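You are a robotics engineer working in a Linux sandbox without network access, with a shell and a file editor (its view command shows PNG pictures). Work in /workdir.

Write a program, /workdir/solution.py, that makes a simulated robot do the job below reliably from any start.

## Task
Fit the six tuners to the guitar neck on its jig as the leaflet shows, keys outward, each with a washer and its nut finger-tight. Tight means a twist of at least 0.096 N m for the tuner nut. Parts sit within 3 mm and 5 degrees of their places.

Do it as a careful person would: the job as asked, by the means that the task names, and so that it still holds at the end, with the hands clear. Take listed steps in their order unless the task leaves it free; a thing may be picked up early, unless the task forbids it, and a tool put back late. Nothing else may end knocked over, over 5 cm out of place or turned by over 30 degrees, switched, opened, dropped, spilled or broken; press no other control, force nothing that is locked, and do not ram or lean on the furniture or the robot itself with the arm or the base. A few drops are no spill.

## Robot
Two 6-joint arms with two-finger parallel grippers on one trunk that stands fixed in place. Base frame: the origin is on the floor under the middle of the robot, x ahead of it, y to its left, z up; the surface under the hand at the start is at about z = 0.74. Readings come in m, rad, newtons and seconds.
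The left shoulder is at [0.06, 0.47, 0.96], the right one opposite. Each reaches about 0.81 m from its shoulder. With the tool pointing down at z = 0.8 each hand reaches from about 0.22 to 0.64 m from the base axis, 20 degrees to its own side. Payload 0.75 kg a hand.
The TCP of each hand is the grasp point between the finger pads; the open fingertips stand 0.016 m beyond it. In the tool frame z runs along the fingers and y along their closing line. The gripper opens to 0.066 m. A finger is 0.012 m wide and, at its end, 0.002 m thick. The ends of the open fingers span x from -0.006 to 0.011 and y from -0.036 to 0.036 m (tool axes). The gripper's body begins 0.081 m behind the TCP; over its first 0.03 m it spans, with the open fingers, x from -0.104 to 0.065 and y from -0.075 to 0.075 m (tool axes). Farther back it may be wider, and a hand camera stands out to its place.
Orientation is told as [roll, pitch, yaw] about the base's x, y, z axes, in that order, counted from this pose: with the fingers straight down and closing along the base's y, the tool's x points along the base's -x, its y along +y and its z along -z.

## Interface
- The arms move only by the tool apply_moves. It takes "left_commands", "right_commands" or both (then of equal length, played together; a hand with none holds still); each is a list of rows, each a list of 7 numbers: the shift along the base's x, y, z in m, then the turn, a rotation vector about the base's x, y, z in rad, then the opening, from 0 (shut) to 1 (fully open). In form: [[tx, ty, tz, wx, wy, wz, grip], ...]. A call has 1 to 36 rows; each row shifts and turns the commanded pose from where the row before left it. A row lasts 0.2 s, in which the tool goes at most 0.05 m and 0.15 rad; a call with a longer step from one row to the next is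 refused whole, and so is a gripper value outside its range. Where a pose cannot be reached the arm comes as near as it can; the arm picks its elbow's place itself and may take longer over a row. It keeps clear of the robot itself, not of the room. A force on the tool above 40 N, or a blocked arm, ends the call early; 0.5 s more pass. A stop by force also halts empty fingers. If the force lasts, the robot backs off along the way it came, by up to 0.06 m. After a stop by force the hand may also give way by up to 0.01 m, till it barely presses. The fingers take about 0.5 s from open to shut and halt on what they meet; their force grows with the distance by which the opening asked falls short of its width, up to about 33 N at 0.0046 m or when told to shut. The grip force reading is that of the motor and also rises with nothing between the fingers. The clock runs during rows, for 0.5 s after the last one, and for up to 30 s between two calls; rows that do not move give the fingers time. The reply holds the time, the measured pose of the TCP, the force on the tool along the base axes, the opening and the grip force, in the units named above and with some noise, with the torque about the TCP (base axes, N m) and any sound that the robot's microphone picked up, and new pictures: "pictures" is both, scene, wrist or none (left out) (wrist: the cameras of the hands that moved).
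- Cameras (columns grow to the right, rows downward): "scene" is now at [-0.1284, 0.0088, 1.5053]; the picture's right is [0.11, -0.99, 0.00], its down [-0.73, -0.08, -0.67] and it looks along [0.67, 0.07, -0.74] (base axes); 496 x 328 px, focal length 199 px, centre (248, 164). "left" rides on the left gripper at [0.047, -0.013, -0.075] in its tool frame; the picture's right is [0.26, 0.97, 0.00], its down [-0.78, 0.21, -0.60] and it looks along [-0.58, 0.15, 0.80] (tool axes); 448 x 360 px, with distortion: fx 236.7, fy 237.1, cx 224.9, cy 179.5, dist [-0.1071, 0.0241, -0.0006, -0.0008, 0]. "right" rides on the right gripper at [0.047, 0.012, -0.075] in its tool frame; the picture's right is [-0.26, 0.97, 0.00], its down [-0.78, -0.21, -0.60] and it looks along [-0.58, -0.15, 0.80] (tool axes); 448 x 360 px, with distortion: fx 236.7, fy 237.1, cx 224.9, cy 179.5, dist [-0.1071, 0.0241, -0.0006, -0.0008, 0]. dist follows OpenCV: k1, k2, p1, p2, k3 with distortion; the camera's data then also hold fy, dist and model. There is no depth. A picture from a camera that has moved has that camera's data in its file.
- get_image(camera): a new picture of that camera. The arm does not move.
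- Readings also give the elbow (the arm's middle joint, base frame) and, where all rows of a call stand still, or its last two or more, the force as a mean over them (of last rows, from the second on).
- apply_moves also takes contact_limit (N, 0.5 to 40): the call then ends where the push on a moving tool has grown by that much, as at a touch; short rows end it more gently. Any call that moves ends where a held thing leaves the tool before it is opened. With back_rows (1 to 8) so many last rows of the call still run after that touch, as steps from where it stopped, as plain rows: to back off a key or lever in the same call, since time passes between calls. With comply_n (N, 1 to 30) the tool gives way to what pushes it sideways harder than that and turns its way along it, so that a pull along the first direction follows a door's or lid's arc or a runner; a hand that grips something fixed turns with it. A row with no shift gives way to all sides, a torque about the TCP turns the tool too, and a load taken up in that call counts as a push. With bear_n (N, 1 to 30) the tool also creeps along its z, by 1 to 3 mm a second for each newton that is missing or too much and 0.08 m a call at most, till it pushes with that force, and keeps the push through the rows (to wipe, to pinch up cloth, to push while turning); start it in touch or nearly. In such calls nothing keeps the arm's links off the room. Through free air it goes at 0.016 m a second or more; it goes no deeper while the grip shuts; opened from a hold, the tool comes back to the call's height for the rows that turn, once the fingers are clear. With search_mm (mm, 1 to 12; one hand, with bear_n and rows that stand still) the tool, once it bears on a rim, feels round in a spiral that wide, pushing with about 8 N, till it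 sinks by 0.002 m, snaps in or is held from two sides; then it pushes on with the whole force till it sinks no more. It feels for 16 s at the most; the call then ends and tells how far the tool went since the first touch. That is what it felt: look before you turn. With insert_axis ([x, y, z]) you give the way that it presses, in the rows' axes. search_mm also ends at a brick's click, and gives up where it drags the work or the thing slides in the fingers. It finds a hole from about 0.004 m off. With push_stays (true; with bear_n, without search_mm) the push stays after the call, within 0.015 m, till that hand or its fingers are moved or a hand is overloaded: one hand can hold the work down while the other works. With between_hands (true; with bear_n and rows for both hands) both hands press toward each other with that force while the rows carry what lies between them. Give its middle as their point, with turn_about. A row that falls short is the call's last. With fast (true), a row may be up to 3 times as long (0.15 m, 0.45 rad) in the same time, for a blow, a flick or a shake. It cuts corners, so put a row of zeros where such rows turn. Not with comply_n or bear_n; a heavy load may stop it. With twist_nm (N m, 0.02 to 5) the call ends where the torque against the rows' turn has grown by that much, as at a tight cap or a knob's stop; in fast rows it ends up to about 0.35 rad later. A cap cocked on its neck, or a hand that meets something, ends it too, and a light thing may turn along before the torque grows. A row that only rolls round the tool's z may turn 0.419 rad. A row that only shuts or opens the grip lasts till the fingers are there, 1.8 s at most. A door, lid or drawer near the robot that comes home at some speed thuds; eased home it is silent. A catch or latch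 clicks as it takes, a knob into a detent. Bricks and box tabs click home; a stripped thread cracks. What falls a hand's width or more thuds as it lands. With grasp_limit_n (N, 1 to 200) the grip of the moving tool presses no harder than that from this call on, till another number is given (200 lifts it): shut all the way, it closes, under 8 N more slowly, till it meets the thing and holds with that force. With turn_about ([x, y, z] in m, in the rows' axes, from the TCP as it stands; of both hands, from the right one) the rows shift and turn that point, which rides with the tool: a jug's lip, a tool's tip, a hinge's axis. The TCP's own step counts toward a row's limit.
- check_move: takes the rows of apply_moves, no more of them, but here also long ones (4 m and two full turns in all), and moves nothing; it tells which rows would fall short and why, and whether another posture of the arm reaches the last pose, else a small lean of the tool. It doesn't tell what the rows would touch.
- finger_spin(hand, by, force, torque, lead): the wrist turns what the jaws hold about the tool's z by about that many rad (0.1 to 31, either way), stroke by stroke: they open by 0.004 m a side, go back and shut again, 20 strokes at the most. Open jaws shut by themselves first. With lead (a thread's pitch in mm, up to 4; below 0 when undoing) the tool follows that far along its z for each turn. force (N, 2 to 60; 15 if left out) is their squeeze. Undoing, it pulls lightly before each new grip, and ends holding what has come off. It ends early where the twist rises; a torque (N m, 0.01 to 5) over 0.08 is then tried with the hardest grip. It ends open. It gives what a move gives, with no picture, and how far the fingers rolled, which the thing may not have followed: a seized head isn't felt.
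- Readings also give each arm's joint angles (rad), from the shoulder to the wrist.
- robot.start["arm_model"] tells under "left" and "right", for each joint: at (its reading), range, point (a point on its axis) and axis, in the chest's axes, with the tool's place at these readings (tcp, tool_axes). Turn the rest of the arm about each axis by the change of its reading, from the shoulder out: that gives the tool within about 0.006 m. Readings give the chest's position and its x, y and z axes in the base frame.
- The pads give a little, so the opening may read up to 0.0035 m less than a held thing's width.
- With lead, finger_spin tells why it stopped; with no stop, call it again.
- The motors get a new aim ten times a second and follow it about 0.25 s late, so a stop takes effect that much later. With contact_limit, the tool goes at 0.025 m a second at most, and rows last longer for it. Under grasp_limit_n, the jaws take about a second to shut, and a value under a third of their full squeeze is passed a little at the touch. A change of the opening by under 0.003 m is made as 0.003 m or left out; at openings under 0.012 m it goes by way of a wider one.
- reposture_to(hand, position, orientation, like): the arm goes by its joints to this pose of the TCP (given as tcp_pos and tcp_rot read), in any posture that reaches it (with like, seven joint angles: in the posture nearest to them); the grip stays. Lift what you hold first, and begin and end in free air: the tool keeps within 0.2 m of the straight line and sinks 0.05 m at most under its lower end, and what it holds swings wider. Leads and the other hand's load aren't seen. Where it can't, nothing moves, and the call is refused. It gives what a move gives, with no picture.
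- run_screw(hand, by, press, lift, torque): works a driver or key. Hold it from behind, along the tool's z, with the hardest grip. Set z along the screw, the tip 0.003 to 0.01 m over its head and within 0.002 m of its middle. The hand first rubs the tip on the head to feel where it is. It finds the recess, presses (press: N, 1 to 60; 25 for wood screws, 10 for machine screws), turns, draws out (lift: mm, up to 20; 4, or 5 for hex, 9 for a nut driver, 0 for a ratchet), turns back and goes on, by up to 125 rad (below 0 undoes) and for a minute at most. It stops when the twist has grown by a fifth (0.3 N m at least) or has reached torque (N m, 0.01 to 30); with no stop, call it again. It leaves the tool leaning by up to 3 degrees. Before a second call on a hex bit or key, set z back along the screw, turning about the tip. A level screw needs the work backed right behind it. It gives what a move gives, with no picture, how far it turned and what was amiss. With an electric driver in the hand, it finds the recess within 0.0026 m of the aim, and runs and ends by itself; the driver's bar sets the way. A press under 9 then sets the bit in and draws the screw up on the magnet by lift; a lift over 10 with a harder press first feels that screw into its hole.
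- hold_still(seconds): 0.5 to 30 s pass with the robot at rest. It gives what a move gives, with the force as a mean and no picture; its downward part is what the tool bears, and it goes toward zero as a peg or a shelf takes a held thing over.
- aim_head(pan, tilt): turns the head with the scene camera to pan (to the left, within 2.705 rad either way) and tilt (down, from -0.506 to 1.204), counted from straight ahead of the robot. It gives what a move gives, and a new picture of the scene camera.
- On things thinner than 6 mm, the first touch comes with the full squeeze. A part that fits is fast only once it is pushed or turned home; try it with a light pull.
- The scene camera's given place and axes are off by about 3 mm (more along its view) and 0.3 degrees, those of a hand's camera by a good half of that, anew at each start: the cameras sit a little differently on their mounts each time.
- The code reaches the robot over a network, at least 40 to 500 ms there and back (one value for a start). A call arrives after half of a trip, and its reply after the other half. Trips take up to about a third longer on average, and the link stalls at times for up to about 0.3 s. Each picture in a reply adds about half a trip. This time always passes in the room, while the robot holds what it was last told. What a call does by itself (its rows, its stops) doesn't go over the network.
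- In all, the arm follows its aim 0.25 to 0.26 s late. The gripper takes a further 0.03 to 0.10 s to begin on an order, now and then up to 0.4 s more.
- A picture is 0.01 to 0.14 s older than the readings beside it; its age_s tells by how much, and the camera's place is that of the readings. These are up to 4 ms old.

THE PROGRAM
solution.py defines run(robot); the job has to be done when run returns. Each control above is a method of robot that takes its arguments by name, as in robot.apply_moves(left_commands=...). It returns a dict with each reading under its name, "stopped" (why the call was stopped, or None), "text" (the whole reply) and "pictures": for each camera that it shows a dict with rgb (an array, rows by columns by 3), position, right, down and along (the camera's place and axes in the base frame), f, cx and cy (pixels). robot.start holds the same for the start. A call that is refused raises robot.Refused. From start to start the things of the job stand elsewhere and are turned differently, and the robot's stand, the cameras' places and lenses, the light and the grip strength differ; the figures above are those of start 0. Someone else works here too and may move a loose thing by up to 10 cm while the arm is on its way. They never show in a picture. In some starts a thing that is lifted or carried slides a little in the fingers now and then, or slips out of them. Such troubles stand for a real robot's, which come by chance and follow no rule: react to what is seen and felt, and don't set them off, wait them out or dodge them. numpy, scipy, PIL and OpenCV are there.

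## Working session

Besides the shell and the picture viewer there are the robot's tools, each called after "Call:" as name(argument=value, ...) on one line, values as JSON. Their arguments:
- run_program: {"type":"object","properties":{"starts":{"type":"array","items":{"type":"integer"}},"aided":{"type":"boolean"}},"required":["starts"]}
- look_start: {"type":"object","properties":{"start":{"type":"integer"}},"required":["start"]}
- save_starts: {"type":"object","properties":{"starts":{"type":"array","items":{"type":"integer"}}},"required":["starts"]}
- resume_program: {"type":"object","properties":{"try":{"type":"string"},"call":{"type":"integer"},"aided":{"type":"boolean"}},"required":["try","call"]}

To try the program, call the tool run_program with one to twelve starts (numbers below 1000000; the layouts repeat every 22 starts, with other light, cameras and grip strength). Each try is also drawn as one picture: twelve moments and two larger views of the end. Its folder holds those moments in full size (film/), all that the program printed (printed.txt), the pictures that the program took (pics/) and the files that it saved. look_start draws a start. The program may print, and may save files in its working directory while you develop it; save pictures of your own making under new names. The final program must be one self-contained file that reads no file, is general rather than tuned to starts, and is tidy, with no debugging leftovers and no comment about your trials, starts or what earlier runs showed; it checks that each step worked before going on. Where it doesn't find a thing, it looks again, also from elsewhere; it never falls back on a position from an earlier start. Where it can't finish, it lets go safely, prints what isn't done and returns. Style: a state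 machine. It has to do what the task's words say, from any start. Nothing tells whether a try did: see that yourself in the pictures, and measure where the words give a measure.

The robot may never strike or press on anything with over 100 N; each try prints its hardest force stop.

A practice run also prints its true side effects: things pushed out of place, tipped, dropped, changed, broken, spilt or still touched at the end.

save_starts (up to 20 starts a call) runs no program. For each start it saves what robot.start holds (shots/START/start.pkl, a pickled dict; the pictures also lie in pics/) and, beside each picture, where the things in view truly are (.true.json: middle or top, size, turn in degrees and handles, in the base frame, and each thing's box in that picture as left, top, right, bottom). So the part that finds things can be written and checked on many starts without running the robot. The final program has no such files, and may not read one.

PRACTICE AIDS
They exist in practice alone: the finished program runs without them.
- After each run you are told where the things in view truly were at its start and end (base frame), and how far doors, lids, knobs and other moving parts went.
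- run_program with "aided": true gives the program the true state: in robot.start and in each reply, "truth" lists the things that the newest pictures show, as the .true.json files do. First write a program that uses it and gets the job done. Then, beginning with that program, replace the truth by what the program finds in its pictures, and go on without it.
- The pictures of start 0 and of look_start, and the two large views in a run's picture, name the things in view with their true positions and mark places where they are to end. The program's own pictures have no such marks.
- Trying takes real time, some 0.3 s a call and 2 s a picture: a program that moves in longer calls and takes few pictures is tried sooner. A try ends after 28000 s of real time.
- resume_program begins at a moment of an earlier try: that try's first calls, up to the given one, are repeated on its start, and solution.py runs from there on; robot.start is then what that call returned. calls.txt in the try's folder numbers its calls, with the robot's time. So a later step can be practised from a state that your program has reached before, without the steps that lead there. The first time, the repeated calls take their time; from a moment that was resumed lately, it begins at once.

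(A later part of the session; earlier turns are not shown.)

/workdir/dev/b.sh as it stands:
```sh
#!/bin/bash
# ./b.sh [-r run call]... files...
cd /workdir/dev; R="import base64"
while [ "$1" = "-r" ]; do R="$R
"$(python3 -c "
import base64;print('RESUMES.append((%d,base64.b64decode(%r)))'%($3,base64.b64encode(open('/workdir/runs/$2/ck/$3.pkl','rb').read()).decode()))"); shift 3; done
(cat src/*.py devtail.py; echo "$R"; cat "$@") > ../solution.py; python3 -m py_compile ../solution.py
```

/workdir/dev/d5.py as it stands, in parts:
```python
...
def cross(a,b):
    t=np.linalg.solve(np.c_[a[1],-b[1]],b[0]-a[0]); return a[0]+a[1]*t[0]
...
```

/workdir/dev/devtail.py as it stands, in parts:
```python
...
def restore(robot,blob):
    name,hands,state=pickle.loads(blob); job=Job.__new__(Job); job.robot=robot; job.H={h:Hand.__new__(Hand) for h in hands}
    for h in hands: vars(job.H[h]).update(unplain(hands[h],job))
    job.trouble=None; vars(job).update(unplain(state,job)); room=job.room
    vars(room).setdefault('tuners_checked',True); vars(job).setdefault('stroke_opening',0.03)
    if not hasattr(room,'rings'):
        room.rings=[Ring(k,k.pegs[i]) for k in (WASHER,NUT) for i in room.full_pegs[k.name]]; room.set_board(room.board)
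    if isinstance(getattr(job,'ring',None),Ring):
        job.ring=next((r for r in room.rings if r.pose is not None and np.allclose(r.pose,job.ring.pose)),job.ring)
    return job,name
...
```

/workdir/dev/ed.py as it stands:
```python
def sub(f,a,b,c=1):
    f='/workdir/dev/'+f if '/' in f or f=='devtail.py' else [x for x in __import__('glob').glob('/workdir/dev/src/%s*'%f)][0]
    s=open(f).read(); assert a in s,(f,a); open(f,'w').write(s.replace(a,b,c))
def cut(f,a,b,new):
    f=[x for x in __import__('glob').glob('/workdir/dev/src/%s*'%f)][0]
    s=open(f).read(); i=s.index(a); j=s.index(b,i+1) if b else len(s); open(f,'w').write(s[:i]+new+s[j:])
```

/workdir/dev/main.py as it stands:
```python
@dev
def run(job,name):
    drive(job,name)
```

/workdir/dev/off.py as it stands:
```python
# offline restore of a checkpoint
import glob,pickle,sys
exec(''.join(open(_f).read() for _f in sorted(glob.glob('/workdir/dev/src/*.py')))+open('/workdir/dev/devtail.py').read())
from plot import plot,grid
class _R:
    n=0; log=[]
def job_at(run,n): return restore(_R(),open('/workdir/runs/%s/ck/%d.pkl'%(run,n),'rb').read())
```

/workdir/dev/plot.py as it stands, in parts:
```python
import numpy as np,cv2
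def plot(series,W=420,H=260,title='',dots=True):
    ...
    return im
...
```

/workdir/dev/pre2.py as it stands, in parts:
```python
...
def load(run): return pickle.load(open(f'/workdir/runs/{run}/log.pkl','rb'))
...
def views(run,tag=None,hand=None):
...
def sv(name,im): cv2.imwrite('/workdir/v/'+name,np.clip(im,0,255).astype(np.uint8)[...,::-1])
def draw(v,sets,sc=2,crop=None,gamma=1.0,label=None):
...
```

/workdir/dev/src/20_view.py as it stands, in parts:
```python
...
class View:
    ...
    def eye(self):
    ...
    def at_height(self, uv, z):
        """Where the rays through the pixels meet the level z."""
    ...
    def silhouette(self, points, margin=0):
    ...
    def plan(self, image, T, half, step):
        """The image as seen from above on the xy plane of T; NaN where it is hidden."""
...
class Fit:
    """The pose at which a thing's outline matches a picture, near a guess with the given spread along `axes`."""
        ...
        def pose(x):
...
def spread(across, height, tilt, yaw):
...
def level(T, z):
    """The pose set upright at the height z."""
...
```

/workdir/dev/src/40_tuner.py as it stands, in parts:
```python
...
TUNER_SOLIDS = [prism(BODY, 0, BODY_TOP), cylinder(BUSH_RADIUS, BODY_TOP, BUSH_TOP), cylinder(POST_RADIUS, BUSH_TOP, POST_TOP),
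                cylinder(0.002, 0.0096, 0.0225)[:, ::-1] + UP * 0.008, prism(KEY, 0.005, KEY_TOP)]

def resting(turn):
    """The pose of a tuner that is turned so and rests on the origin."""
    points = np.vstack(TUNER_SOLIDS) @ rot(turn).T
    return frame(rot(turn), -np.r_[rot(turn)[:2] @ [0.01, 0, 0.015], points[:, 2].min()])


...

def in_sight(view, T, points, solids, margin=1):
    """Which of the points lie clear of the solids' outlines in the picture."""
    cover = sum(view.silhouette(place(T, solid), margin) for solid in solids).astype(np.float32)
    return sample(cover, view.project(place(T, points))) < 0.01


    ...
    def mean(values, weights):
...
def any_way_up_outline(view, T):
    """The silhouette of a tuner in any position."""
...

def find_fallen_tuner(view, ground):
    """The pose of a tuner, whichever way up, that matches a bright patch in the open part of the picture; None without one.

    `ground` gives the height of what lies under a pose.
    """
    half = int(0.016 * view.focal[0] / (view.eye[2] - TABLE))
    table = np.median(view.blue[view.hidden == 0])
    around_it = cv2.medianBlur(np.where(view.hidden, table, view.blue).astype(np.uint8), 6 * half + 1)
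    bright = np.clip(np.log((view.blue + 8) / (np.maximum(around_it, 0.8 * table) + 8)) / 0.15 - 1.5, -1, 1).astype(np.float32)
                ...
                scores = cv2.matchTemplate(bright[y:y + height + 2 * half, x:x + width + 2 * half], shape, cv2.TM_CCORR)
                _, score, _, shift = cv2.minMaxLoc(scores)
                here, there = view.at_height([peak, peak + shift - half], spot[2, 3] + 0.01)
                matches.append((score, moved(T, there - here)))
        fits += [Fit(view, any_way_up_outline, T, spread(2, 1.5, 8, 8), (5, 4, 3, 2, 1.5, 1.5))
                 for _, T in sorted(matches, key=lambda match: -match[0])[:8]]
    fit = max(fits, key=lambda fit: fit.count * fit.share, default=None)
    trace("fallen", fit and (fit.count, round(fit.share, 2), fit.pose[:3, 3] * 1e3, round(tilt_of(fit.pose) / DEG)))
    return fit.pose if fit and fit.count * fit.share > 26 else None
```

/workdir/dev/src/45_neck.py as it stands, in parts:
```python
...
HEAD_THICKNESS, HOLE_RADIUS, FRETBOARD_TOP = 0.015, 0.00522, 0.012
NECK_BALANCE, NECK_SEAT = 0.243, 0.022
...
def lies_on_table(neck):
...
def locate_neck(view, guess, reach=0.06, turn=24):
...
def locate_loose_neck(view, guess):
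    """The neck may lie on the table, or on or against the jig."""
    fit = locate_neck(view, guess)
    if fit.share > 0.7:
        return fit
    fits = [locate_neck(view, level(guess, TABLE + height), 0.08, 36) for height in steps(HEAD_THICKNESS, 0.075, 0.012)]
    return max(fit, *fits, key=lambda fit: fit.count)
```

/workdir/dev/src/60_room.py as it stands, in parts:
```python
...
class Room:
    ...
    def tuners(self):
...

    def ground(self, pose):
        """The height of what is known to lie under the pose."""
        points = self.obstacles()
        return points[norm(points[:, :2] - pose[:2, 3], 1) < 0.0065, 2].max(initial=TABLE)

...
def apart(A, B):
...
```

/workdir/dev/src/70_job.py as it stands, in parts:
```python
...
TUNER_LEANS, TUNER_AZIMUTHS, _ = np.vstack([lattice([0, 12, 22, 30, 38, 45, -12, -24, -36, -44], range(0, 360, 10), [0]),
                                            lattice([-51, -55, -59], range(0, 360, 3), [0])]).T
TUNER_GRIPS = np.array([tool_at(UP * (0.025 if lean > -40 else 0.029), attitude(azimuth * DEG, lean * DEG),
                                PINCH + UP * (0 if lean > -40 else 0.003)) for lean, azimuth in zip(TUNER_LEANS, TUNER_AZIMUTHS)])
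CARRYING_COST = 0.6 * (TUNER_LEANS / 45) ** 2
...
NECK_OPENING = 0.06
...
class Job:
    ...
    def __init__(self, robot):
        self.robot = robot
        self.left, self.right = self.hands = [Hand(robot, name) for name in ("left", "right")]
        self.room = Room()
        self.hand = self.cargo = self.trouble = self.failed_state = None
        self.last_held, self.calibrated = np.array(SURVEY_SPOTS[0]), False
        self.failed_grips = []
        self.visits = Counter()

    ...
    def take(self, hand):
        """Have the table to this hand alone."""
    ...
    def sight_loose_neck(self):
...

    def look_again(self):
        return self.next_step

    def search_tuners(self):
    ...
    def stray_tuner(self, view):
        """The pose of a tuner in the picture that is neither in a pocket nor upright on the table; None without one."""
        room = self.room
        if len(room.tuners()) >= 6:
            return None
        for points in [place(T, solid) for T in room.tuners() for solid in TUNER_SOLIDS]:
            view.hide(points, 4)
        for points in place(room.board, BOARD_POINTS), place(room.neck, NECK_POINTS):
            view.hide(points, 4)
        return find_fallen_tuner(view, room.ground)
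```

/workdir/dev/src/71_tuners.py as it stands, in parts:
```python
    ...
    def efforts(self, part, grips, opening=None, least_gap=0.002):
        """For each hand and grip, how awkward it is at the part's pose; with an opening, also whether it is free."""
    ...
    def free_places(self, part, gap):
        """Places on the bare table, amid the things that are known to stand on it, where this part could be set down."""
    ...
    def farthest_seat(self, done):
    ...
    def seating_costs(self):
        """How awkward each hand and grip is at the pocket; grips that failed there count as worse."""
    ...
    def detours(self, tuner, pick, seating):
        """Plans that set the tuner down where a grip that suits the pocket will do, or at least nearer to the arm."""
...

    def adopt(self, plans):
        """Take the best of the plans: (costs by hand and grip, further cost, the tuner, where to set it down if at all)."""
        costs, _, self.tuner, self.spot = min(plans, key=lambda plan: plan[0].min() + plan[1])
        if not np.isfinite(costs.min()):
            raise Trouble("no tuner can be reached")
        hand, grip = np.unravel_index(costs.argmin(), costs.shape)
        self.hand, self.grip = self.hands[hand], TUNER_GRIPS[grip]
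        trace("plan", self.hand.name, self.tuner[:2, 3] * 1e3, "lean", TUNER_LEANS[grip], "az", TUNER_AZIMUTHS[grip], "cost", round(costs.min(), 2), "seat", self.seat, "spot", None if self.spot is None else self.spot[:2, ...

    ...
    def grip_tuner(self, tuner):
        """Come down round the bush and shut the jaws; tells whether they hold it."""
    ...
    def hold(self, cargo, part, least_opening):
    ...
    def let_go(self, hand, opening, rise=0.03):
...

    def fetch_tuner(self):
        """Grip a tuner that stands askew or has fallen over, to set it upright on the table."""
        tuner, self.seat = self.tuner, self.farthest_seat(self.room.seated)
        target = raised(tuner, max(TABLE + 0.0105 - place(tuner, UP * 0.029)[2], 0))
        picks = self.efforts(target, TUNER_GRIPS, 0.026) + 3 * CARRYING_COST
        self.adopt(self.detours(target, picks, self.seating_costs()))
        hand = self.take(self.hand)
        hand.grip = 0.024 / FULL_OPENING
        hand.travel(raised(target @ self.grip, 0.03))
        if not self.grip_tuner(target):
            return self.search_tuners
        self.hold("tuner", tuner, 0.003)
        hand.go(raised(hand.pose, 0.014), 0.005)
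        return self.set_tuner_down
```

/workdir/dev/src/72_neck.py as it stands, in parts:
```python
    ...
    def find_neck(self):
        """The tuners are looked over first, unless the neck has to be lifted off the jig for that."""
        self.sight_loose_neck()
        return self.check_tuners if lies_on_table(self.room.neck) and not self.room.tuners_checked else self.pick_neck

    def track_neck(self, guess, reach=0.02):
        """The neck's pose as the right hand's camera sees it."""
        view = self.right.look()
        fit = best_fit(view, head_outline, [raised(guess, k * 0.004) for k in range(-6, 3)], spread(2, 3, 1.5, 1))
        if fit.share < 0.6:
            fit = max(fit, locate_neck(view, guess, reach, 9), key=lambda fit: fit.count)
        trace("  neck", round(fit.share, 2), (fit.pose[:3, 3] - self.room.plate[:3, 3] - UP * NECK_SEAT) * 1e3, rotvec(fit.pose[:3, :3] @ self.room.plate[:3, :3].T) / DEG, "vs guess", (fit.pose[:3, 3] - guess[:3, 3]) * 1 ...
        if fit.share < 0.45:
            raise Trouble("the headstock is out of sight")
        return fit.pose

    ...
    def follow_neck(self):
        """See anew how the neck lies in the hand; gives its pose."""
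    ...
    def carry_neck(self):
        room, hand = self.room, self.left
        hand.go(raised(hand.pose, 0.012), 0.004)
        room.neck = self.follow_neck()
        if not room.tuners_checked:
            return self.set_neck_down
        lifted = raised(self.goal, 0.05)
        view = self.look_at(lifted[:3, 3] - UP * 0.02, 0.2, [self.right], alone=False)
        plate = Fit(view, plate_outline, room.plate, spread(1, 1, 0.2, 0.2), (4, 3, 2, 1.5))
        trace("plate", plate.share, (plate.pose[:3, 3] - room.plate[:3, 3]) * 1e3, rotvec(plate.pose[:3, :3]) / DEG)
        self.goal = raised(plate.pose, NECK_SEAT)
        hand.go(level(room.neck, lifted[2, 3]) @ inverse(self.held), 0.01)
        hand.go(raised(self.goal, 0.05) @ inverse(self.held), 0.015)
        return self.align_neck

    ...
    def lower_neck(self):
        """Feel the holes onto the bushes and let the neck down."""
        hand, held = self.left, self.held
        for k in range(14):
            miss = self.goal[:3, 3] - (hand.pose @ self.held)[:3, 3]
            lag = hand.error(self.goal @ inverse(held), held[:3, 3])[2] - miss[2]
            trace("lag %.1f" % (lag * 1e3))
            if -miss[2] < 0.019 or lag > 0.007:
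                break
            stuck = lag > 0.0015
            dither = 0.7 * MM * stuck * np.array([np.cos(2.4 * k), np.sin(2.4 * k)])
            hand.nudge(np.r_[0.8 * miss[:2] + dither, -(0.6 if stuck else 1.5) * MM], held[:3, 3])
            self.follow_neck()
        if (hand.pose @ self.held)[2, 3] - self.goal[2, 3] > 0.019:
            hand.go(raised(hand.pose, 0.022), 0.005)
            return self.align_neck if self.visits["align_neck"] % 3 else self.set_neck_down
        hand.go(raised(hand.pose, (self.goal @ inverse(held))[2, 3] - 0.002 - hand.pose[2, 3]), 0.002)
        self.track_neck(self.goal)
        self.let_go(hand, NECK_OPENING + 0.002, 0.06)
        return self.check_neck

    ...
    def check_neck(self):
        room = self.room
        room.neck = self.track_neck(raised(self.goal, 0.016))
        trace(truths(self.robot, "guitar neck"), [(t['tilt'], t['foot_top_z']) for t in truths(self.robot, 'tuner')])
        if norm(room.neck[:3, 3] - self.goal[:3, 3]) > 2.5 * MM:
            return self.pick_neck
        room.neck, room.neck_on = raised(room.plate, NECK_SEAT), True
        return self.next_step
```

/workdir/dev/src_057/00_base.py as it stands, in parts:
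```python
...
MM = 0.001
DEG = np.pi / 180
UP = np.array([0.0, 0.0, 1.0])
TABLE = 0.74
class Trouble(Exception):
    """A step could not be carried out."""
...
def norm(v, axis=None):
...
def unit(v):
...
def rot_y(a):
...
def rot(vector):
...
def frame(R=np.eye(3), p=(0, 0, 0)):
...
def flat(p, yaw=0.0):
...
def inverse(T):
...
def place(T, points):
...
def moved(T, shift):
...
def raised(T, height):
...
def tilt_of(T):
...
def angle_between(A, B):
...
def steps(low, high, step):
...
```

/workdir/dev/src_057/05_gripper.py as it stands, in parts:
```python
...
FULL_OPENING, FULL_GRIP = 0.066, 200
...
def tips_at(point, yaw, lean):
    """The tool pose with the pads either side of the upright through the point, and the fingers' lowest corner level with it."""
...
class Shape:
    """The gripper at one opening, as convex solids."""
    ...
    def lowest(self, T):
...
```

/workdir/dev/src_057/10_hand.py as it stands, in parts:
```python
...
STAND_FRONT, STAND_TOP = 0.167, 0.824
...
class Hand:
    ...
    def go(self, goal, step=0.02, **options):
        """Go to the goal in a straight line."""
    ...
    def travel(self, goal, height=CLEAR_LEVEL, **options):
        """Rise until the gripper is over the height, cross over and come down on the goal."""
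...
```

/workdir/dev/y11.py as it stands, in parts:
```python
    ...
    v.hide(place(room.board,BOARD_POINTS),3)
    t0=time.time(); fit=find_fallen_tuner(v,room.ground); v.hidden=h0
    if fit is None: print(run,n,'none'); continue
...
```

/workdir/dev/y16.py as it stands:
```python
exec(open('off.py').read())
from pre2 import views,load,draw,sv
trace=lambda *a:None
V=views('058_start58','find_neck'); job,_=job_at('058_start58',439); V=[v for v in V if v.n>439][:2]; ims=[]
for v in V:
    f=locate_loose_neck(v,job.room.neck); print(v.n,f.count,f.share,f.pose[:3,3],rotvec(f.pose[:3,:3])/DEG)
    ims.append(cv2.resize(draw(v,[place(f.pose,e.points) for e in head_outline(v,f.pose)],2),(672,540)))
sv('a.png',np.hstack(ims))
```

View /workdir/v/a.png

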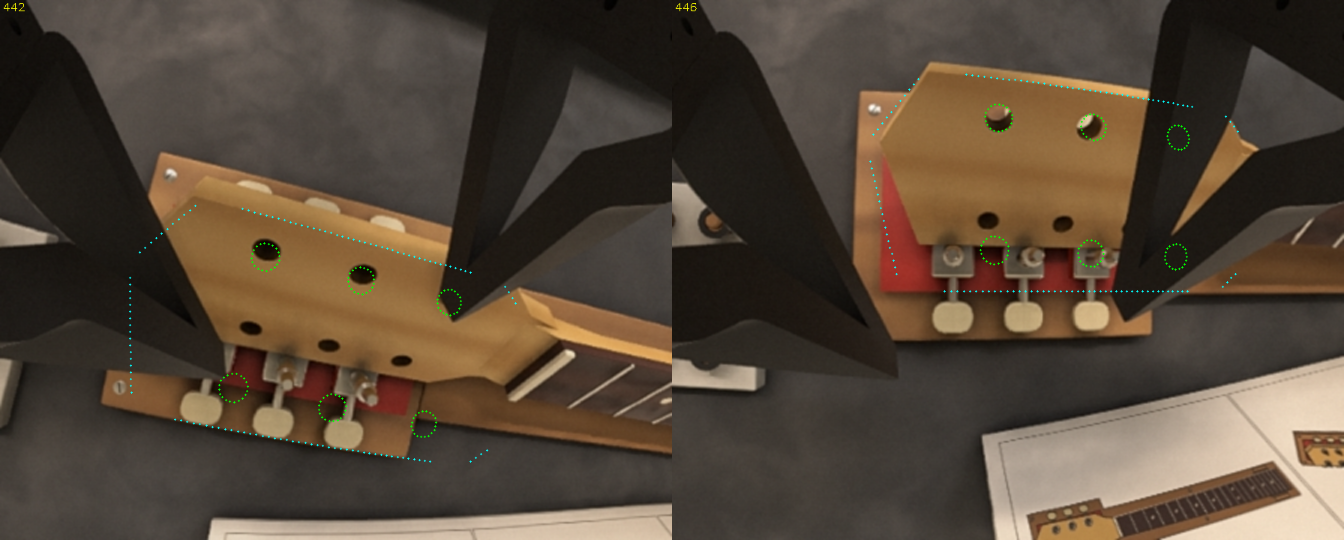

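```bash
cd /workdir/dev; cat > e15.py <<'EOF'
from ed import *
cut('40','def resting(turn)','def in_sight','''def resting(R):
    """The pose of a tuner that has these axes and rests on the origin."""
    return frame(R, -np.r_[R[:2] @ [0.01, 0, 0.015], (np.vstack(TUNER_SOLIDS) @ R[2]).min()])


TUNER_RESTS = [resting(np.eye(3))] + [resting(rot(np.array(axis) * angle * DEG))
                                      for axis in ((1, 0, 0), (-1, 0, 0), (0, -1, 0)) for angle in (90, 105)]


''')
sub('40','''    return fit.pose if fit and fit.count * fit.share > 26 else None''','''    if not fit or fit.count * fit.share < 26 or fit.pose[0, 3] < STAND_FRONT + 0.04:
        return None
    gap, ray = place(fit.pose, np.vstack(TUNER_SOLIDS))[:, 2].min() - TABLE, fit.pose[:3, 3] - view.eye
    return moved(fit.pose, -ray * gap / ray[2]) if gap < 0.006 else fit.pose''')
sub('71','''    def adopt(self, plans):''','''    def adopt(self, plans, grips=TUNER_GRIPS):''')
sub('71','''self.hands[hand], TUNER_GRIPS[grip]''','''self.hands[hand], grips[grip]''')
sub('71','''"lean", TUNER_LEANS[grip], "az", TUNER_AZIMUTHS[grip], "cost"''','''"lean", TUNER_LEANS[grip] if grips is TUNER_GRIPS else "-", "az", TUNER_AZIMUTHS[grip], "cost"''')
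sub('71','''        costs, _, self.tuner, self.spot = min(plans, key=lambda plan: plan[0].min() + plan[1])
        if not np.isfinite(costs.min()):
            raise Trouble("no tuner can be reached")
''','''        plans = [plan for plan in plans if np.isfinite(plan[0].min())]
        if not plans:
            raise Trouble("no tuner can be reached")
        costs, _, self.tuner, self.spot = min(plans, key=lambda plan: plan[0].min() + plan[1])
''')
cut('71','    def fetch_tuner(self):',None,'''    def plan_righting(self, tuner):
        """Plan to take a lying tuner from above and to tip it up so far that it drops onto its base."""
        post, bush = tuner[:3, 2], place(tuner, UP * 0.027)
        tips, along = np.r_[bush[:2], max(bush[2] - 0.007, TABLE + 0.0015)], np.arctan2(post[1], post[0])
        grips = inverse(tuner) @ np.array([tips_at(tips, along + turn, side * lean * DEG)
                                           for turn, side in ((0, 1), (np.pi, -1)) for lean in range(0, 50, 6)])
        picks, shape = self.efforts(tuner, grips, 0.022, 0.001), Shape(0.026)
        spots = [flat([*p, TABLE], yaw) for p in self.free_places(tuner, 0.05) for yaw in np.arange(0, 360, 30) * DEG + p.sum() * 50]
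        plans = []
        for tilt in np.array([0, 10, 20, 28]) * DEG:
            rest = resting(rot(unit(np.cross(post, UP)) * (tilt_of(tuner) - tilt)) @ tuner[:3, :3])
            costs = picks + [0 if shape.lowest(rest @ G) > 0.003 else np.inf for G in grips]
            if np.isfinite(costs.min()):
                rough = sorted(spots, key=lambda spot: (costs + self.efforts(spot @ rest, grips)).min() + 2 * apart(spot, tuner))
                plans += [(costs + self.efforts(spot @ rest, grips, 0.03), 8 * tilt ** 2, tuner, spot @ rest) for spot in rough[:90:3]]
        self.adopt(plans, grips)

    def fetch_tuner(self):
        """Grip a tuner that stands askew or has fallen over, to set it upright on the table."""
        tuner, self.seat = self.tuner, self.farthest_seat(self.room.seated)
        if tilt_of(tuner) > 50 * DEG:
            self.plan_righting(tuner)
        else:
            self.adopt(self.detours(tuner, self.efforts(tuner, TUNER_GRIPS, 0.026) + 3 * CARRYING_COST, self.seating_costs()))
        hand = self.take(self.hand)
        hand.grip = 0.023 / FULL_OPENING
        hand.travel(raised(tuner @ self.grip, 0.03))
        if not self.grip_tuner(tuner):
            return self.search_tuners
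        self.hold("tuner", tuner, 0.003)
        hand.go(raised(hand.pose, 0.014), 0.005)
        return self.set_tuner_down

''')
sub('45','''    fits = [locate_neck(view, level(guess, TABLE + height), 0.08, 36) for height in steps(HEAD_THICKNESS, 0.075, 0.012)]
''','''    fits = [locate_neck(view, level(guess, TABLE + height) @ frame(rot_y(roll * DEG)), 0.08, 24)
            for height in steps(HEAD_THICKNESS, 0.075, 0.015) for roll in (0, -16, 16, -32, 32)]
''')
cut('72','        """The tuners are looked over first','    def track_neck','''        """See where the neck lies. The tuners are looked over first, unless it has to be lifted off the jig for that."""
        room = self.room
        self.sight_loose_neck()
        if apart(room.neck, room.plate) < 0.003 and angle_between(room.neck, room.plate) < 3 * DEG:
            room.tuners_checked = True
            return self.check_neck
        return self.check_tuners if lies_on_table(room.neck) and not room.tuners_checked else self.pick_neck

''')
sub('72','''        hand.go(raised(hand.pose, 0.012), 0.004)
        room.neck = self.follow_neck()''','''        hand.go(raised(hand.pose, 0.012 if lies_on_table(room.neck) else 0.03), 0.004)
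        room.neck = self.follow_neck()''')
sub('72','''        self.track_neck(self.goal)
        self.let_go(hand, NECK_OPENING + 0.002, 0.06)''','''        self.let_go(hand, NECK_OPENING + 0.002, 0.06)''')
EOF
python3 e15.py; sed -i 's/^for v in V:/import time\nfor v in V:/' y16.py; time python3 y16.py; cat > y17.py <<'EOF'
exec(open('off.py').read())
import time
trace=lambda *a:None
for run,n in pickle.load(open('fetch.pkl','rb')):
    job,_=job_at(run,n); tuner=job.tuner; t0=time.time()
    gap=place(tuner,np.vstack(TUNER_SOLIDS))[:,2].min()-TABLE
    if gap<0.006: tuner=raised(tuner,-gap)
    try:
        job.plan_righting(tuner); P=tuner@job.grip; Q=job.spot@job.grip
        r=(job.hand.name,'pick lean',round(np.arccos(-P[2,2])/DEG),'drop lean',round(np.arccos(-Q[2,2])/DEG),'rest',round(tilt_of(job.spot)/DEG),job.spot[:2,3]*1e3)
    except Trouble as e: r=None
    print(run[4:],n,tuner[:3,3]*1e3,round(tilt_of(tuner)/DEG),'dir',round(np.arctan2(tuner[1,2],tuner[0,2])/DEG),r,round(time.time()-t0))
EOF
python3 y17.py; grep -A3 "== lower_neck" ../runs/057_start2[2378]/out.txt | grep -c . ; grep -h -B1 -A1 "== check_neck" ../runs/057_start*/out.txt | grep neck | grep -v == | cut -c1-60
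```

```text
442 79 0.42934782608695654 [0.45 0.08 0.81] [ 0.69 -3.58 -0.72]
446 77 0.463855421686747 [0.48 0.08 0.77] [-0.36 18.14 -0.91]
start44 339 [ 553.93 -113.81  768.  ] 102 dir 157 None 0
start45 94 [ 366.05 -159.87  752.  ] 87 dir -90 ('right', 'pick lean', 42, 'drop lean', 45, 'rest', 0, array([ 429.63, -263.96])) 1
start45 597 [397.82 -58.9  760.04] 114 dir 36 None 0
start46 473 [343.27  10.75 758.14] 97 dir 48 None 0
start47 420 [ 426.63 -147.56  752.86] 103 dir 0 ('right', 'pick lean', 18, 'drop lean', 65, 'rest', 20, array([ 500.67, -272.91])) 1
start47 448 [ 558.5  -127.85  763.6 ] 86 dir 99 None 0
start51 268 [273.49 -46.06 751.84] 96 dir -144 None 0
start51 304 [ 447.31 -134.39  763.54] 90 dir 88 None 0
start52 499 [619.    -4.08 752.84] 102 dir 40 None 0
start55 848 [ 356.69 -122.61  762.93] 90 dir 89 None 0
start58 95 [356.24  -2.05 753.59] 86 dir 120 ('left', 'pick lean', 24, 'drop lean', 42, 'rest', 20, array([268.05,   7.36])) 1
start61 170 [ 347.33 -117.66  752.64] 96 dir 105 ('right', 'pick lean', 12, 'drop lean', 64, 'rest', 20, array([ 409.45, -293.59])) 1
start62 383 [ 393.17 -211.73  757.72] 104 dir 169 ('right', 'pick lean', 48, 'drop lean', 46, 'rest', 10, array([ 310.39, -322.37])) 1
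start62 387 [ 284.7  -286.41  757.66] 106 dir -9 ('right', 'pick lean', 30, 'drop lean', 66, 'rest', 10, array([ 370.32, -351.36])) 1
start63 227 [346.82  -2.76 751.62] 85 dir 43 None 0
start63 263 [ 404.   -103.39  755.38] 105 dir 5 ('right', 'pick lean', 18, 'drop lean', 67, 'rest', 20, array([ 309.19, -116.97])) 1
19
  neck 0.67 [-0.43 -0.82  2.07] [ 1.38 -0.42  0.53] vs guess
  neck 0.66 [ 0.06 -1.27  1.05] [ 1.25 -0.12  0.37] vs guess
  neck 0.7 [-1.88  1.59 -0.32] [-0.05 -1.63 -0.06] vs guess 
  neck 0.7 [-1.79  1.5  -0.32] [-0.11 -1.86 -0.02] vs guess 
  neck 0.61 [-0.87  1.06  0.44] [ 0.02 -1.39 -0.1 ] vs guess
  neck 0.61 [-0.8   0.91  0.74] [ 0.08 -0.99 -0.1 ] vs guess
  neck 0.81 [ 1.03  1.07 -0.1 ] [-0.45  0.79 -0.17] vs guess
  neck 0.76 [0.93 1.14 0.55] [-0.18  0.35 -0.16] vs guess [ 
  neck 0.7 [ 0.79 -0.61  0.11] [0.72 1.91 0.23] vs guess [ 0
  neck 0.69 [ 0.78 -0.69  0.29] [0.99 1.8  0.22] vs guess [ 
  neck 0.73 [0.31 0.55 0.57] [-0.4  -1.24 -0.02] vs guess [ 
  neck 0.73 [0.26 0.6  0.97] [-0.36 -0.81 -0.01] vs guess [ 
  neck 0.62 [-0.36  0.14  1.45] [-0.24 -1.01  0.27] vs guess
  neck 0.63 [-0.35  0.39  1.75] [-0.43 -1.26  0.24] vs guess
  neck 0.82 [ 0.68  0.38 -0.16] [-0.44  0.25  0.14] vs guess
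  neck 0.81 [0.68 0.52 0.05] [-0.45  0.12  0.16] vs guess [ 
  neck 0.58 [ 0.96 -0.16  0.74] [0.22 0.76 0.19] vs guess [-
  neck 0.6 [ 0.98 -0.04  0.03] [0.35 0.33 0.2 ] vs guess [ -
  neck 0.71 [-1.08 -1.15  1.04] [0.83 0.51 0.13] vs guess [-
  neck 0.7 [-1.26 -1.28  0.47] [1.06 0.37 0.05] vs guess [ -
  neck 0.57 [0.27 0.45 1.65] [ 0.58 -0.38 -0.07] vs guess [ 
  neck 0.55 [0.5  0.54 1.46] [ 0.28  0.03 -0.13] vs guess [ 
real	0m11.685s
user	0m11.354s
sys	0m0.176s
```

```bash
cd /workdir/dev; cat > y18.py <<'EOF'
exec(open('off.py').read())
from pre2 import views,load,draw,sv
trace=lambda *a:None
L=load('058_start58'); print([t for t in L[446][2]['truth'] if t['name']=='guitar neck'])
ims=[]
for run,n in pickle.load(open('fetch.pkl','rb')):
    if (run[9:],n) not in(('46',473),('47',448),('51',268),('51',304),('55',848),('63',227),('44',339),('52',499)): continue
    job,_=job_at(run,n); T=job.tuner; v=[v for v in views(run,'search_tuners') if v.n<=n][-1]
    ims.append(cv2.resize(draw(v,[place(T,any_way_up_outline(v,T)[0].points)],3,(T[:3,3],70),0.8,'%s %d'%(run[9:],v.n)),(330,330)))
sv('a.png',np.vstack([np.hstack(ims[:4]),np.hstack(ims[4:])]))
EOF
python3 y18.py; grep -h "^fallen" ../runs/058*/out.txt | sed 's/array//; s/  */ /g' | awk '{gsub(/[(),]/,""); print int($2*$3)}' | sort -n | uniq -c | tr '\n' ';'
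```

```text
[{'name': 'guitar neck', 'centre': [0.436, 0.313, 0.793], 'size': [0.633, 0.082, 0.028], 'yaw': -91.0, 'tilt': 45, 'foot_top_z': [0.751, 0.835]}]
     34 0;      1 1;      1 2;      7 3;     12 4;      6 5;      7 6;      5 7;      8 8;      3 9;      8 10;      8 11;      7 12;      8 13;     13 14;     10 15;     16 16;     21 17;     14 18;      8 19;     15 20;     12 21;     11 22;      8 23;      9 24;     10 25;      6 26;      5 27;     10 28;      5 29;      6 30;      6 31;      6 32;      7 33;     11 34;      6 35;      5 36;      6 37;      2 38;      7 39;      3 40;      6 41;      4 42;      7 43;      3 44;      5 45;      8 46;      4 47;      9 48;      5 49;      6 50;      3 51;      5 52;      4 54;      3 55;      5 56;      1 57;      4 58;      5 59;      2 60;      2 61;      5 62;      2 63;      4 64;      4 65;      2 67;      2 68;      3 69;      2 70;      1 71;      2 72;      4 73;      2 75;      1 76;      1 77;      2 78;      4 79;      1 82;      1 88;      1 89;      1 90;      1 91;      1 93;      1 98;      1 99;      1 101;      1 116;      1 123;      1 124;
```

View /workdir/v/a.png

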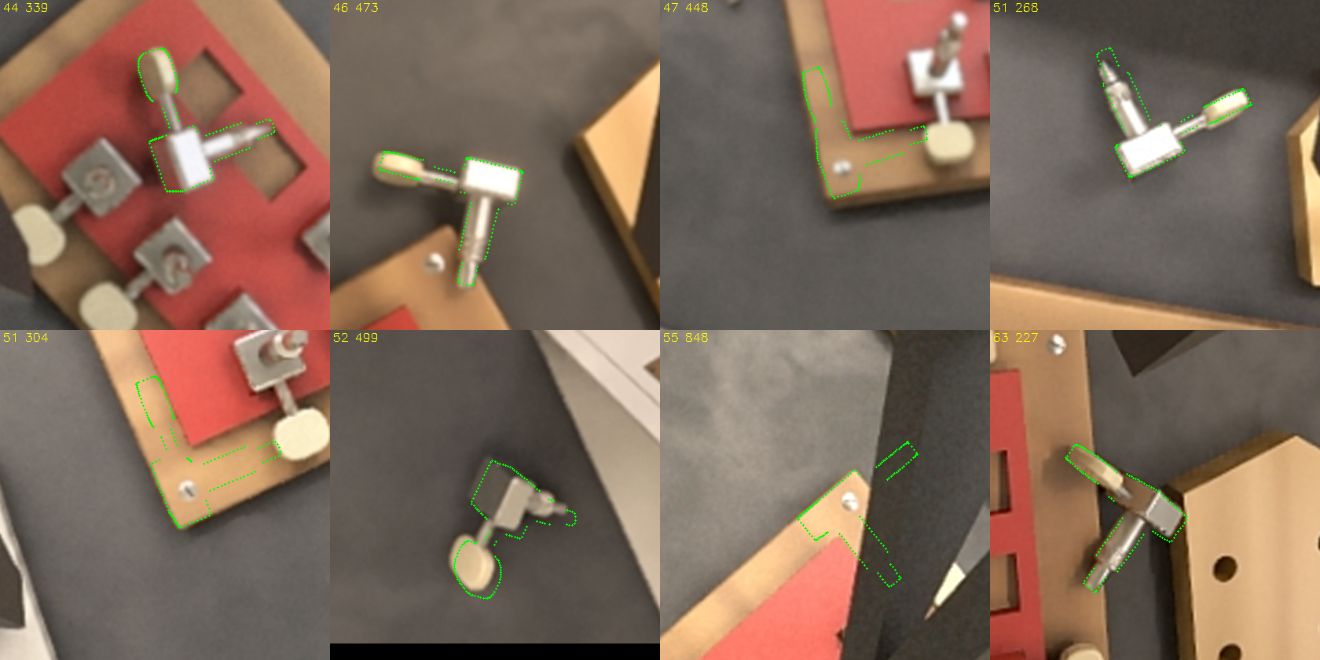

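```bash
cd /workdir/dev; cat > e16.py <<'EOF'
from ed import *
cut('40','def find_fallen_tuner',None,'''def tuner_cover(view, T):
    return np.max([view.silhouette(place(T, solid)) for solid in TUNER_SOLIDS], 0)


def bright_metal(view, half):
    """From -1 to 1, how far each pixel is brighter than the table round it, and neither wood nor red."""
    red, blue = (np.median(channel[view.hidden == 0]) for channel in (view.red, view.blue))
    around_it = cv2.medianBlur(np.where(view.hidden, blue, view.blue).astype(np.uint8), 6 * half + 1)
    bright = np.log((view.blue + 8) / (np.maximum(around_it, 0.8 * blue) + 8)) / 0.15 - 1.5
    pale = ((view.blue + 8) / (view.red + 8) * (red + 8) / (blue + 8) - 0.64) / 0.06
    return (np.clip(np.minimum(bright, pale), -1, 1) * (view.hidden == 0)).astype(np.float32)


def find_fallen_tuner(view, ground):
    """The pose of a tuner, whichever way up, that matches a bright patch in the open part of the picture; None without one.

    `ground` gives the height of what lies under a pose.
    """
    half = int(0.016 * view.focal[0] / (view.eye[2] - TABLE))
    metal = bright_metal(view, half)
    mass = cv2.GaussianBlur(np.maximum(metal, 0), (0, 0), 0.7 * half)
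    peaks = np.argwhere((mass == cv2.dilate(mass, np.ones((2 * half + 1,) * 2))) & (mass > 0.12) & (mass < 0.75))[:, ::-1]
    padded, fits = np.pad(metal, half), []
    for peak in peaks:
        spot = flat(view.at_height([peak], TABLE + 0.015)[0])
        spot[2, 3] = ground(spot)
        if apart(spot, view.pose) > view.eye[2] - TABLE or spot[0, 3] < STAND_FRONT + 0.04:
            continue
        matches = []
        for T in [spot @ flat((0, 0, 0), yaw * DEG) @ rest for rest in TUNER_RESTS for yaw in range(0, 360, 10)]:
            cover = tuner_cover(view, T)
            halo = cv2.dilate(cover, np.ones((7, 7)))
            x, y, width, height = cv2.boundingRect(halo)
            if width:
                shape = (1.6 * cover - 0.6 * halo)[y:y + height, x:x + width].astype(np.float32)
                scores = cv2.matchTemplate(padded[y:y + height + 2 * half, x:x + width + 2 * half], shape, cv2.TM_CCORR)
                _, score, _, shift = cv2.minMaxLoc(scores)
                here, there = view.at_height([peak, peak + shift - half], spot[2, 3] + 0.01)
                matches.append((score, moved(T, there - here)))
        fits += [Fit(view, any_way_up_outline, T, spread(2, 1.5, 8, 8), (5, 4, 3, 2, 1.5, 1.5))
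                 for _, T in sorted(matches, key=lambda match: -match[0])[:8]]
    fits = [fit for fit in fits if fit.count * fit.share > 24 and np.mean(metal[tuner_cover(view, fit.pose) > 0] > 0) > 0.45]
    trace("fallen", [(fit.count, round(fit.share, 2), round(np.mean(metal[tuner_cover(view, fit.pose) > 0] > 0), 2)) for fit in fits[:2]])
    if not fits:
        return None
    pose = max(fits, key=lambda fit: fit.count * fit.share).pose
    gap, ray = place(pose, np.vstack(TUNER_SOLIDS))[:, 2].min() - TABLE, pose[:3, 3] - view.eye
    return moved(pose, -ray * gap / ray[2]) if gap < 0.006 else pose


''')
sub('71','''        tips, along = np.r_[bush[:2], max(bush[2] - 0.007, TABLE + 0.0015)], np.arctan2(post[1], post[0])
''','''        tips = np.r_[bush[:2], max(bush[2] - 0.006, self.room.ground(flat(bush), 0.018) + 0.0015)]
        along = np.arctan2(post[1], post[0])
''')
sub('71','shape.lowest(rest @ G) > 0.003','shape.lowest(rest @ G) > 0.006')
sub('60','def ground(self, pose):','def ground(self, pose, radius=0.0065):')
sub('60','1) < 0.0065, 2]','1) < radius, 2]')
sub('72','if apart(room.neck, room.plate) < 0.003 and angle_between(room.neck, room.plate) < 3 * DEG:','if apart(room.neck, room.plate) < 0.004 and angle_between(room.neck, room.plate) < 4 * DEG:')
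sub('72','''        if norm(room.neck[:3, 3] - self.goal[:3, 3]) > 2.5 * MM:''','''        if apart(room.neck, self.goal) > 0.004 or room.neck[2, 3] > self.goal[2, 3] + 0.003:''')
sub('72','''            room.tuners_checked = True
            return self.check_neck''','''            room.tuners_checked, self.goal = True, raised(room.plate, NECK_SEAT)
            return self.check_neck''')
EOF
python3 e16.py; cat > y19.py <<'EOF'
exec(open('off.py').read())
from pre2 import views
for run,n in pickle.load(open('fetch.pkl','rb')):
    job,_=job_at(run,n); v=[v for v in views(run,'search_tuners') if v.n<=n][-1]; print(run[9:],n,end=' ')
    trace=lambda *a: print(*a[1:],end=' ') if a[0]=='fallen' else None
    T=job.stray_tuner(v); r=None
    if T is not None:
        try:
            job.plan_righting(T); P=T@job.grip; Q=job.spot@job.grip
            r=(job.hand.name,'pick',round(np.arccos(-P[2,2])/DEG),'drop',round(np.arccos(-Q[2,2])/DEG),'rest',round(tilt_of(job.spot)/DEG))
        except Trouble as e:
            post, bush = T[:3, 2], place(T, UP * 0.027); tips = np.r_[bush[:2], max(bush[2] - 0.006, job.room.ground(flat(bush), 0.018) + 0.0015)]; along = np.arctan2(post[1], post[0])
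            grips = inverse(T) @ np.array([tips_at(tips, along + turn, side * lean * DEG) for turn, side in ((0, 1), (np.pi, -1)) for lean in range(0, 50, 6)])
            r=[''.join('x' if np.isfinite(c) else '.' for c in job.efforts(T,grips,o,0.001).min(0)) for o in (None,0.022)],round((bush[2]-tips[2])*1e3)
    print(None if T is None else (T[:3,3]*1e3,round(tilt_of(T)/DEG)),r)
EOF
python3 y19.py; sed -i 's/fit=find_fallen_tuner(v,room.ground); v.hidden=h0/T=find_fallen_tuner(v,room.ground); v.hidden=h0; print(run[9:],n,t["tilt"],None if T is None else (round(tilt_of(T)\/DEG),(place(T,[0.0147,0,0.0217])-t["centre"]-off)*1e3)); continue/' y11.py; sed -i '/^while len(ims)/,$d' y11.py; python3 y11.py | paste - - | cut -c1-150
```

```text
44 339 [(62, 0.39, 0.88), (63, 0.4, 0.89)] (array([ 554.49, -113.71,  771.26]), 102) ('right', 'pick', 42, 'drop', 60, 'rest', 0)
45 94 [(87, 0.72, 0.57), (80, 0.61, 0.55)] (array([ 366.27, -159.61,  752.  ]), 87) ('right', 'pick', 42, 'drop', 45, 'rest', 0)
45 597 [(57, 0.47, 0.73), (65, 0.54, 0.69)] (array([398.48, -59.24, 760.23]), 114) (['xx.......xx.......', 'xx.......xx.......'], -15)
46 473 [(70, 0.46, 0.79), (102, 0.59, 0.71)] (array([345.72,  11.23, 758.28]), 105) ('left', 'pick', 30, 'drop', 55, 'rest', 20)
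47 420 [(101, 0.65, 0.76), (97, 0.63, 0.77)] (array([ 426.54, -147.84,  753.18]), 102) ('right', 'pick', 18, 'drop', 64, 'rest', 20)
47 448 [] None None
51 268 [(69, 0.44, 0.79), (84, 0.52, 0.77)] (array([273.74, -46.72, 752.68]), 101) (['xxxxxxxx.xxxxxxxx.', 'x........x........'], 6)
51 304 [] None None
52 499 [(97, 0.7, 0.59), (91, 0.69, 0.6)] (array([617.45,  -4.39, 752.63]), 99) (['..................', '..................'], 6)
55 848 [(46, 0.54, 0.51), (47, 0.53, 0.47)] (array([ 354.86, -121.12,  763.06]), 87) ('right', 'pick', 6, 'drop', 61, 'rest', 20)
58 95 [(97, 0.6, 0.78), (90, 0.57, 0.76)] (array([355.89,  -2.39, 753.59]), 86) ('left', 'pick', 24, 'drop', 42, 'rest', 20)
61 170 [(59, 0.59, 0.54), (58, 0.57, 0.54)] (array([ 346.94, -117.43,  752.64]), 96) ('right', 'pick', 36, 'drop', 60, 'rest', 0)
62 383 [(88, 0.77, 0.63), (95, 0.81, 0.64)] (array([ 389.16, -215.38,  757.72]), 104) ('right', 'pick', 48, 'drop', 46, 'rest', 10)
62 387 [(92, 0.61, 0.74), (85, 0.52, 0.73)] (array([ 391.2 , -214.74,  753.14]), 103) ('right', 'pick', 48, 'drop', 45, 'rest', 10)
63 227 [(80, 0.62, 0.5), (69, 0.57, 0.51)] (array([348.1 ,  -3.88, 751.62]), 85) ('left', 'pick', 30, 'drop', 55, 'rest', 0)
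63 263 [(56, 0.46, 0.52), (88, 0.58, 0.7)] (array([ 404.44, -103.52,  755.33]), 105) ('right', 'pick', 12, 'drop', 65, 'rest', 28)
fallen [(82, 0.64, 0.5), (92, 0.71, 0.52)]	0 435 105 (102, array([-2.27, -2.09,  0.26]))
fallen [(91, 0.72, 0.64), (96, 0.74, 0.65)]	0 433 105 (102, array([-2.25, -1.08,  0.62]))
fallen []	0 401 77 None
fallen []	0 399 77 None
fallen [(72, 0.7, 0.56), (72, 0.69, 0.58)]	15 459 6 (4, array([-1.4 ,  0.23, -0.32]))
fallen [(74, 0.78, 0.57), (74, 0.78, 0.57)]	15 457 6 (3, array([-2.49,  1.41, -0.35]))
fallen [(94, 0.75, 0.57)]	15 440 6 (5, array([-2.41,  0.05,  0.4 ]))
fallen [(99, 0.85, 0.66), (100, 0.85, 0.66)]	15 438 6 (5, array([-2.16,  1.6 ,  0.55]))
fallen [(55, 0.44, 0.57), (77, 0.59, 0.51)]	17 334 90 (91, array([-0.72,  1.  ,  0.38]))
fallen [(61, 0.73, 0.8), (62, 0.75, 0.8)]	17 305 90 (84, array([0.66, 0.41, 2.85]))
fallen [(64, 0.67, 0.71), (66, 0.69, 0.71)]	17 303 90 (85, array([0.26, 0.41, 2.5 ]))
fallen [(91, 0.76, 0.82), (104, 0.84, 0.85)]	2 361 0 (7, array([-2.87,  1.93, -2.23]))
fallen [(101, 0.81, 0.83), (98, 0.78, 0.83)]	2 359 0 (8, array([-2.72,  3.98, -2.46]))
fallen [(69, 0.4, 0.67), (56, 0.43, 0.7)]	4 512 90 (94, array([ 19.75,   1.75, -14.67]))
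fallen [(70, 0.46, 0.67), (67, 0.57, 0.78)]	4 510 90 (89, array([ 4.62, -0.39,  0.05]))
fallen []	4 473 90 None
fallen [(74, 0.47, 0.74), (98, 0.6, 0.71)]	4 471 90 (91, array([2.  , 1.35, 3.53]))
fallen []	6 501 0 None
fallen [(57, 0.46, 0.69), (57, 0.46, 0.7)]	6 499 0 (8, array([-1.65,  0.3 ,  1.09]))
fallen [(77, 0.64, 0.6), (68, 0.57, 0.6)]	6 463 90 (93, array([-0.61,  0.64, -0.65]))
fallen []	6 461 90 None
fallen [(86, 0.55, 0.67)]	6 444 90 (92, array([-0.12,  0.78, -0.57]))
fallen [(84, 0.51, 0.71), (83, 0.58, 0.72)]	6 442 90 (92, array([ 0.49,  1.16, -0.2 ]))
fallen [(56, 0.44, 0.75), (69, 0.48, 0.77)]	9 249 18 (4, array([3.23, 0.33, 3.44]))
fallen [(78, 0.64, 0.93), (71, 0.58, 0.92)]	9 247 18 (6, array([1.54, 0.83, 0.76]))
fallen [(100, 0.62, 0.64), (101, 0.62, 0.65)]	9 247 90 (86, array([-0.02, -0.73,  1.98]))
fallen [(67, 0.43, 0.57)]	9 232 90 (86, array([-1.24,  1.97,  1.58]))
fallen [(61, 0.41, 0.65), (67, 0.44, 0.63)]	9 230 90 (87, array([1.54, 0.09, 1.  ]))
fallen [(55, 0.5, 0.46)]	9 216 90 (91, array([-2.43, -0.95, -0.26]))
fallen [(88, 0.67, 0.63), (92, 0.7, 0.62)]	9 214 90 (90, array([-1.29, -0.71,  0.21]))
```

```bash
cd /workdir/dev; cat > e17.py <<'EOF'
from ed import *
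sub('70','        self.failed_grips = []\n','        self.failed_grips, self.failed_strays = [], []\n')
sub('70','''    def look_again(self):
''','''    def look_again(self):
        self.failed_strays = []
''')
sub('70','for T in room.tuners() for solid in TUNER_SOLIDS]','for T in room.tuners() + self.failed_strays for solid in TUNER_SOLIDS]')
sub('71','''        if tilt_of(tuner) > 50 * DEG:
''','''        self.failed_strays.append(tuner)
        if tilt_of(tuner) > 50 * DEG:
''')
sub('71','''        self.hold("tuner", tuner, 0.003)
        hand.go(raised(hand.pose, 0.014), 0.005)
        return self.set_tuner_down

''','''        self.failed_strays.pop()
        self.hold("tuner", tuner, 0.003)
        hand.go(raised(hand.pose, 0.014), 0.005)
        return self.set_tuner_down

''')
sub('devtail.py',"vars(job).setdefault('stroke_opening',0.03)","vars(job).setdefault('stroke_opening',0.03); vars(job).setdefault('failed_strays',[])")
EOF
python3 e17.py; grep -n "failed_strays" src/*.py; ./b.sh main.py; cp -r src src_059
```

```text
src/70_job.py:41:        self.failed_grips, self.failed_strays = [], []
src/70_job.py:209:        self.failed_strays = []
src/70_job.py:239:        for points in [place(T, solid) for T in room.tuners() + self.failed_strays for solid in TUNER_SOLIDS]:
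src/71_tuners.py:281:        self.failed_strays.append(tuner)
src/71_tuners.py:291:        self.failed_strays.pop()
```

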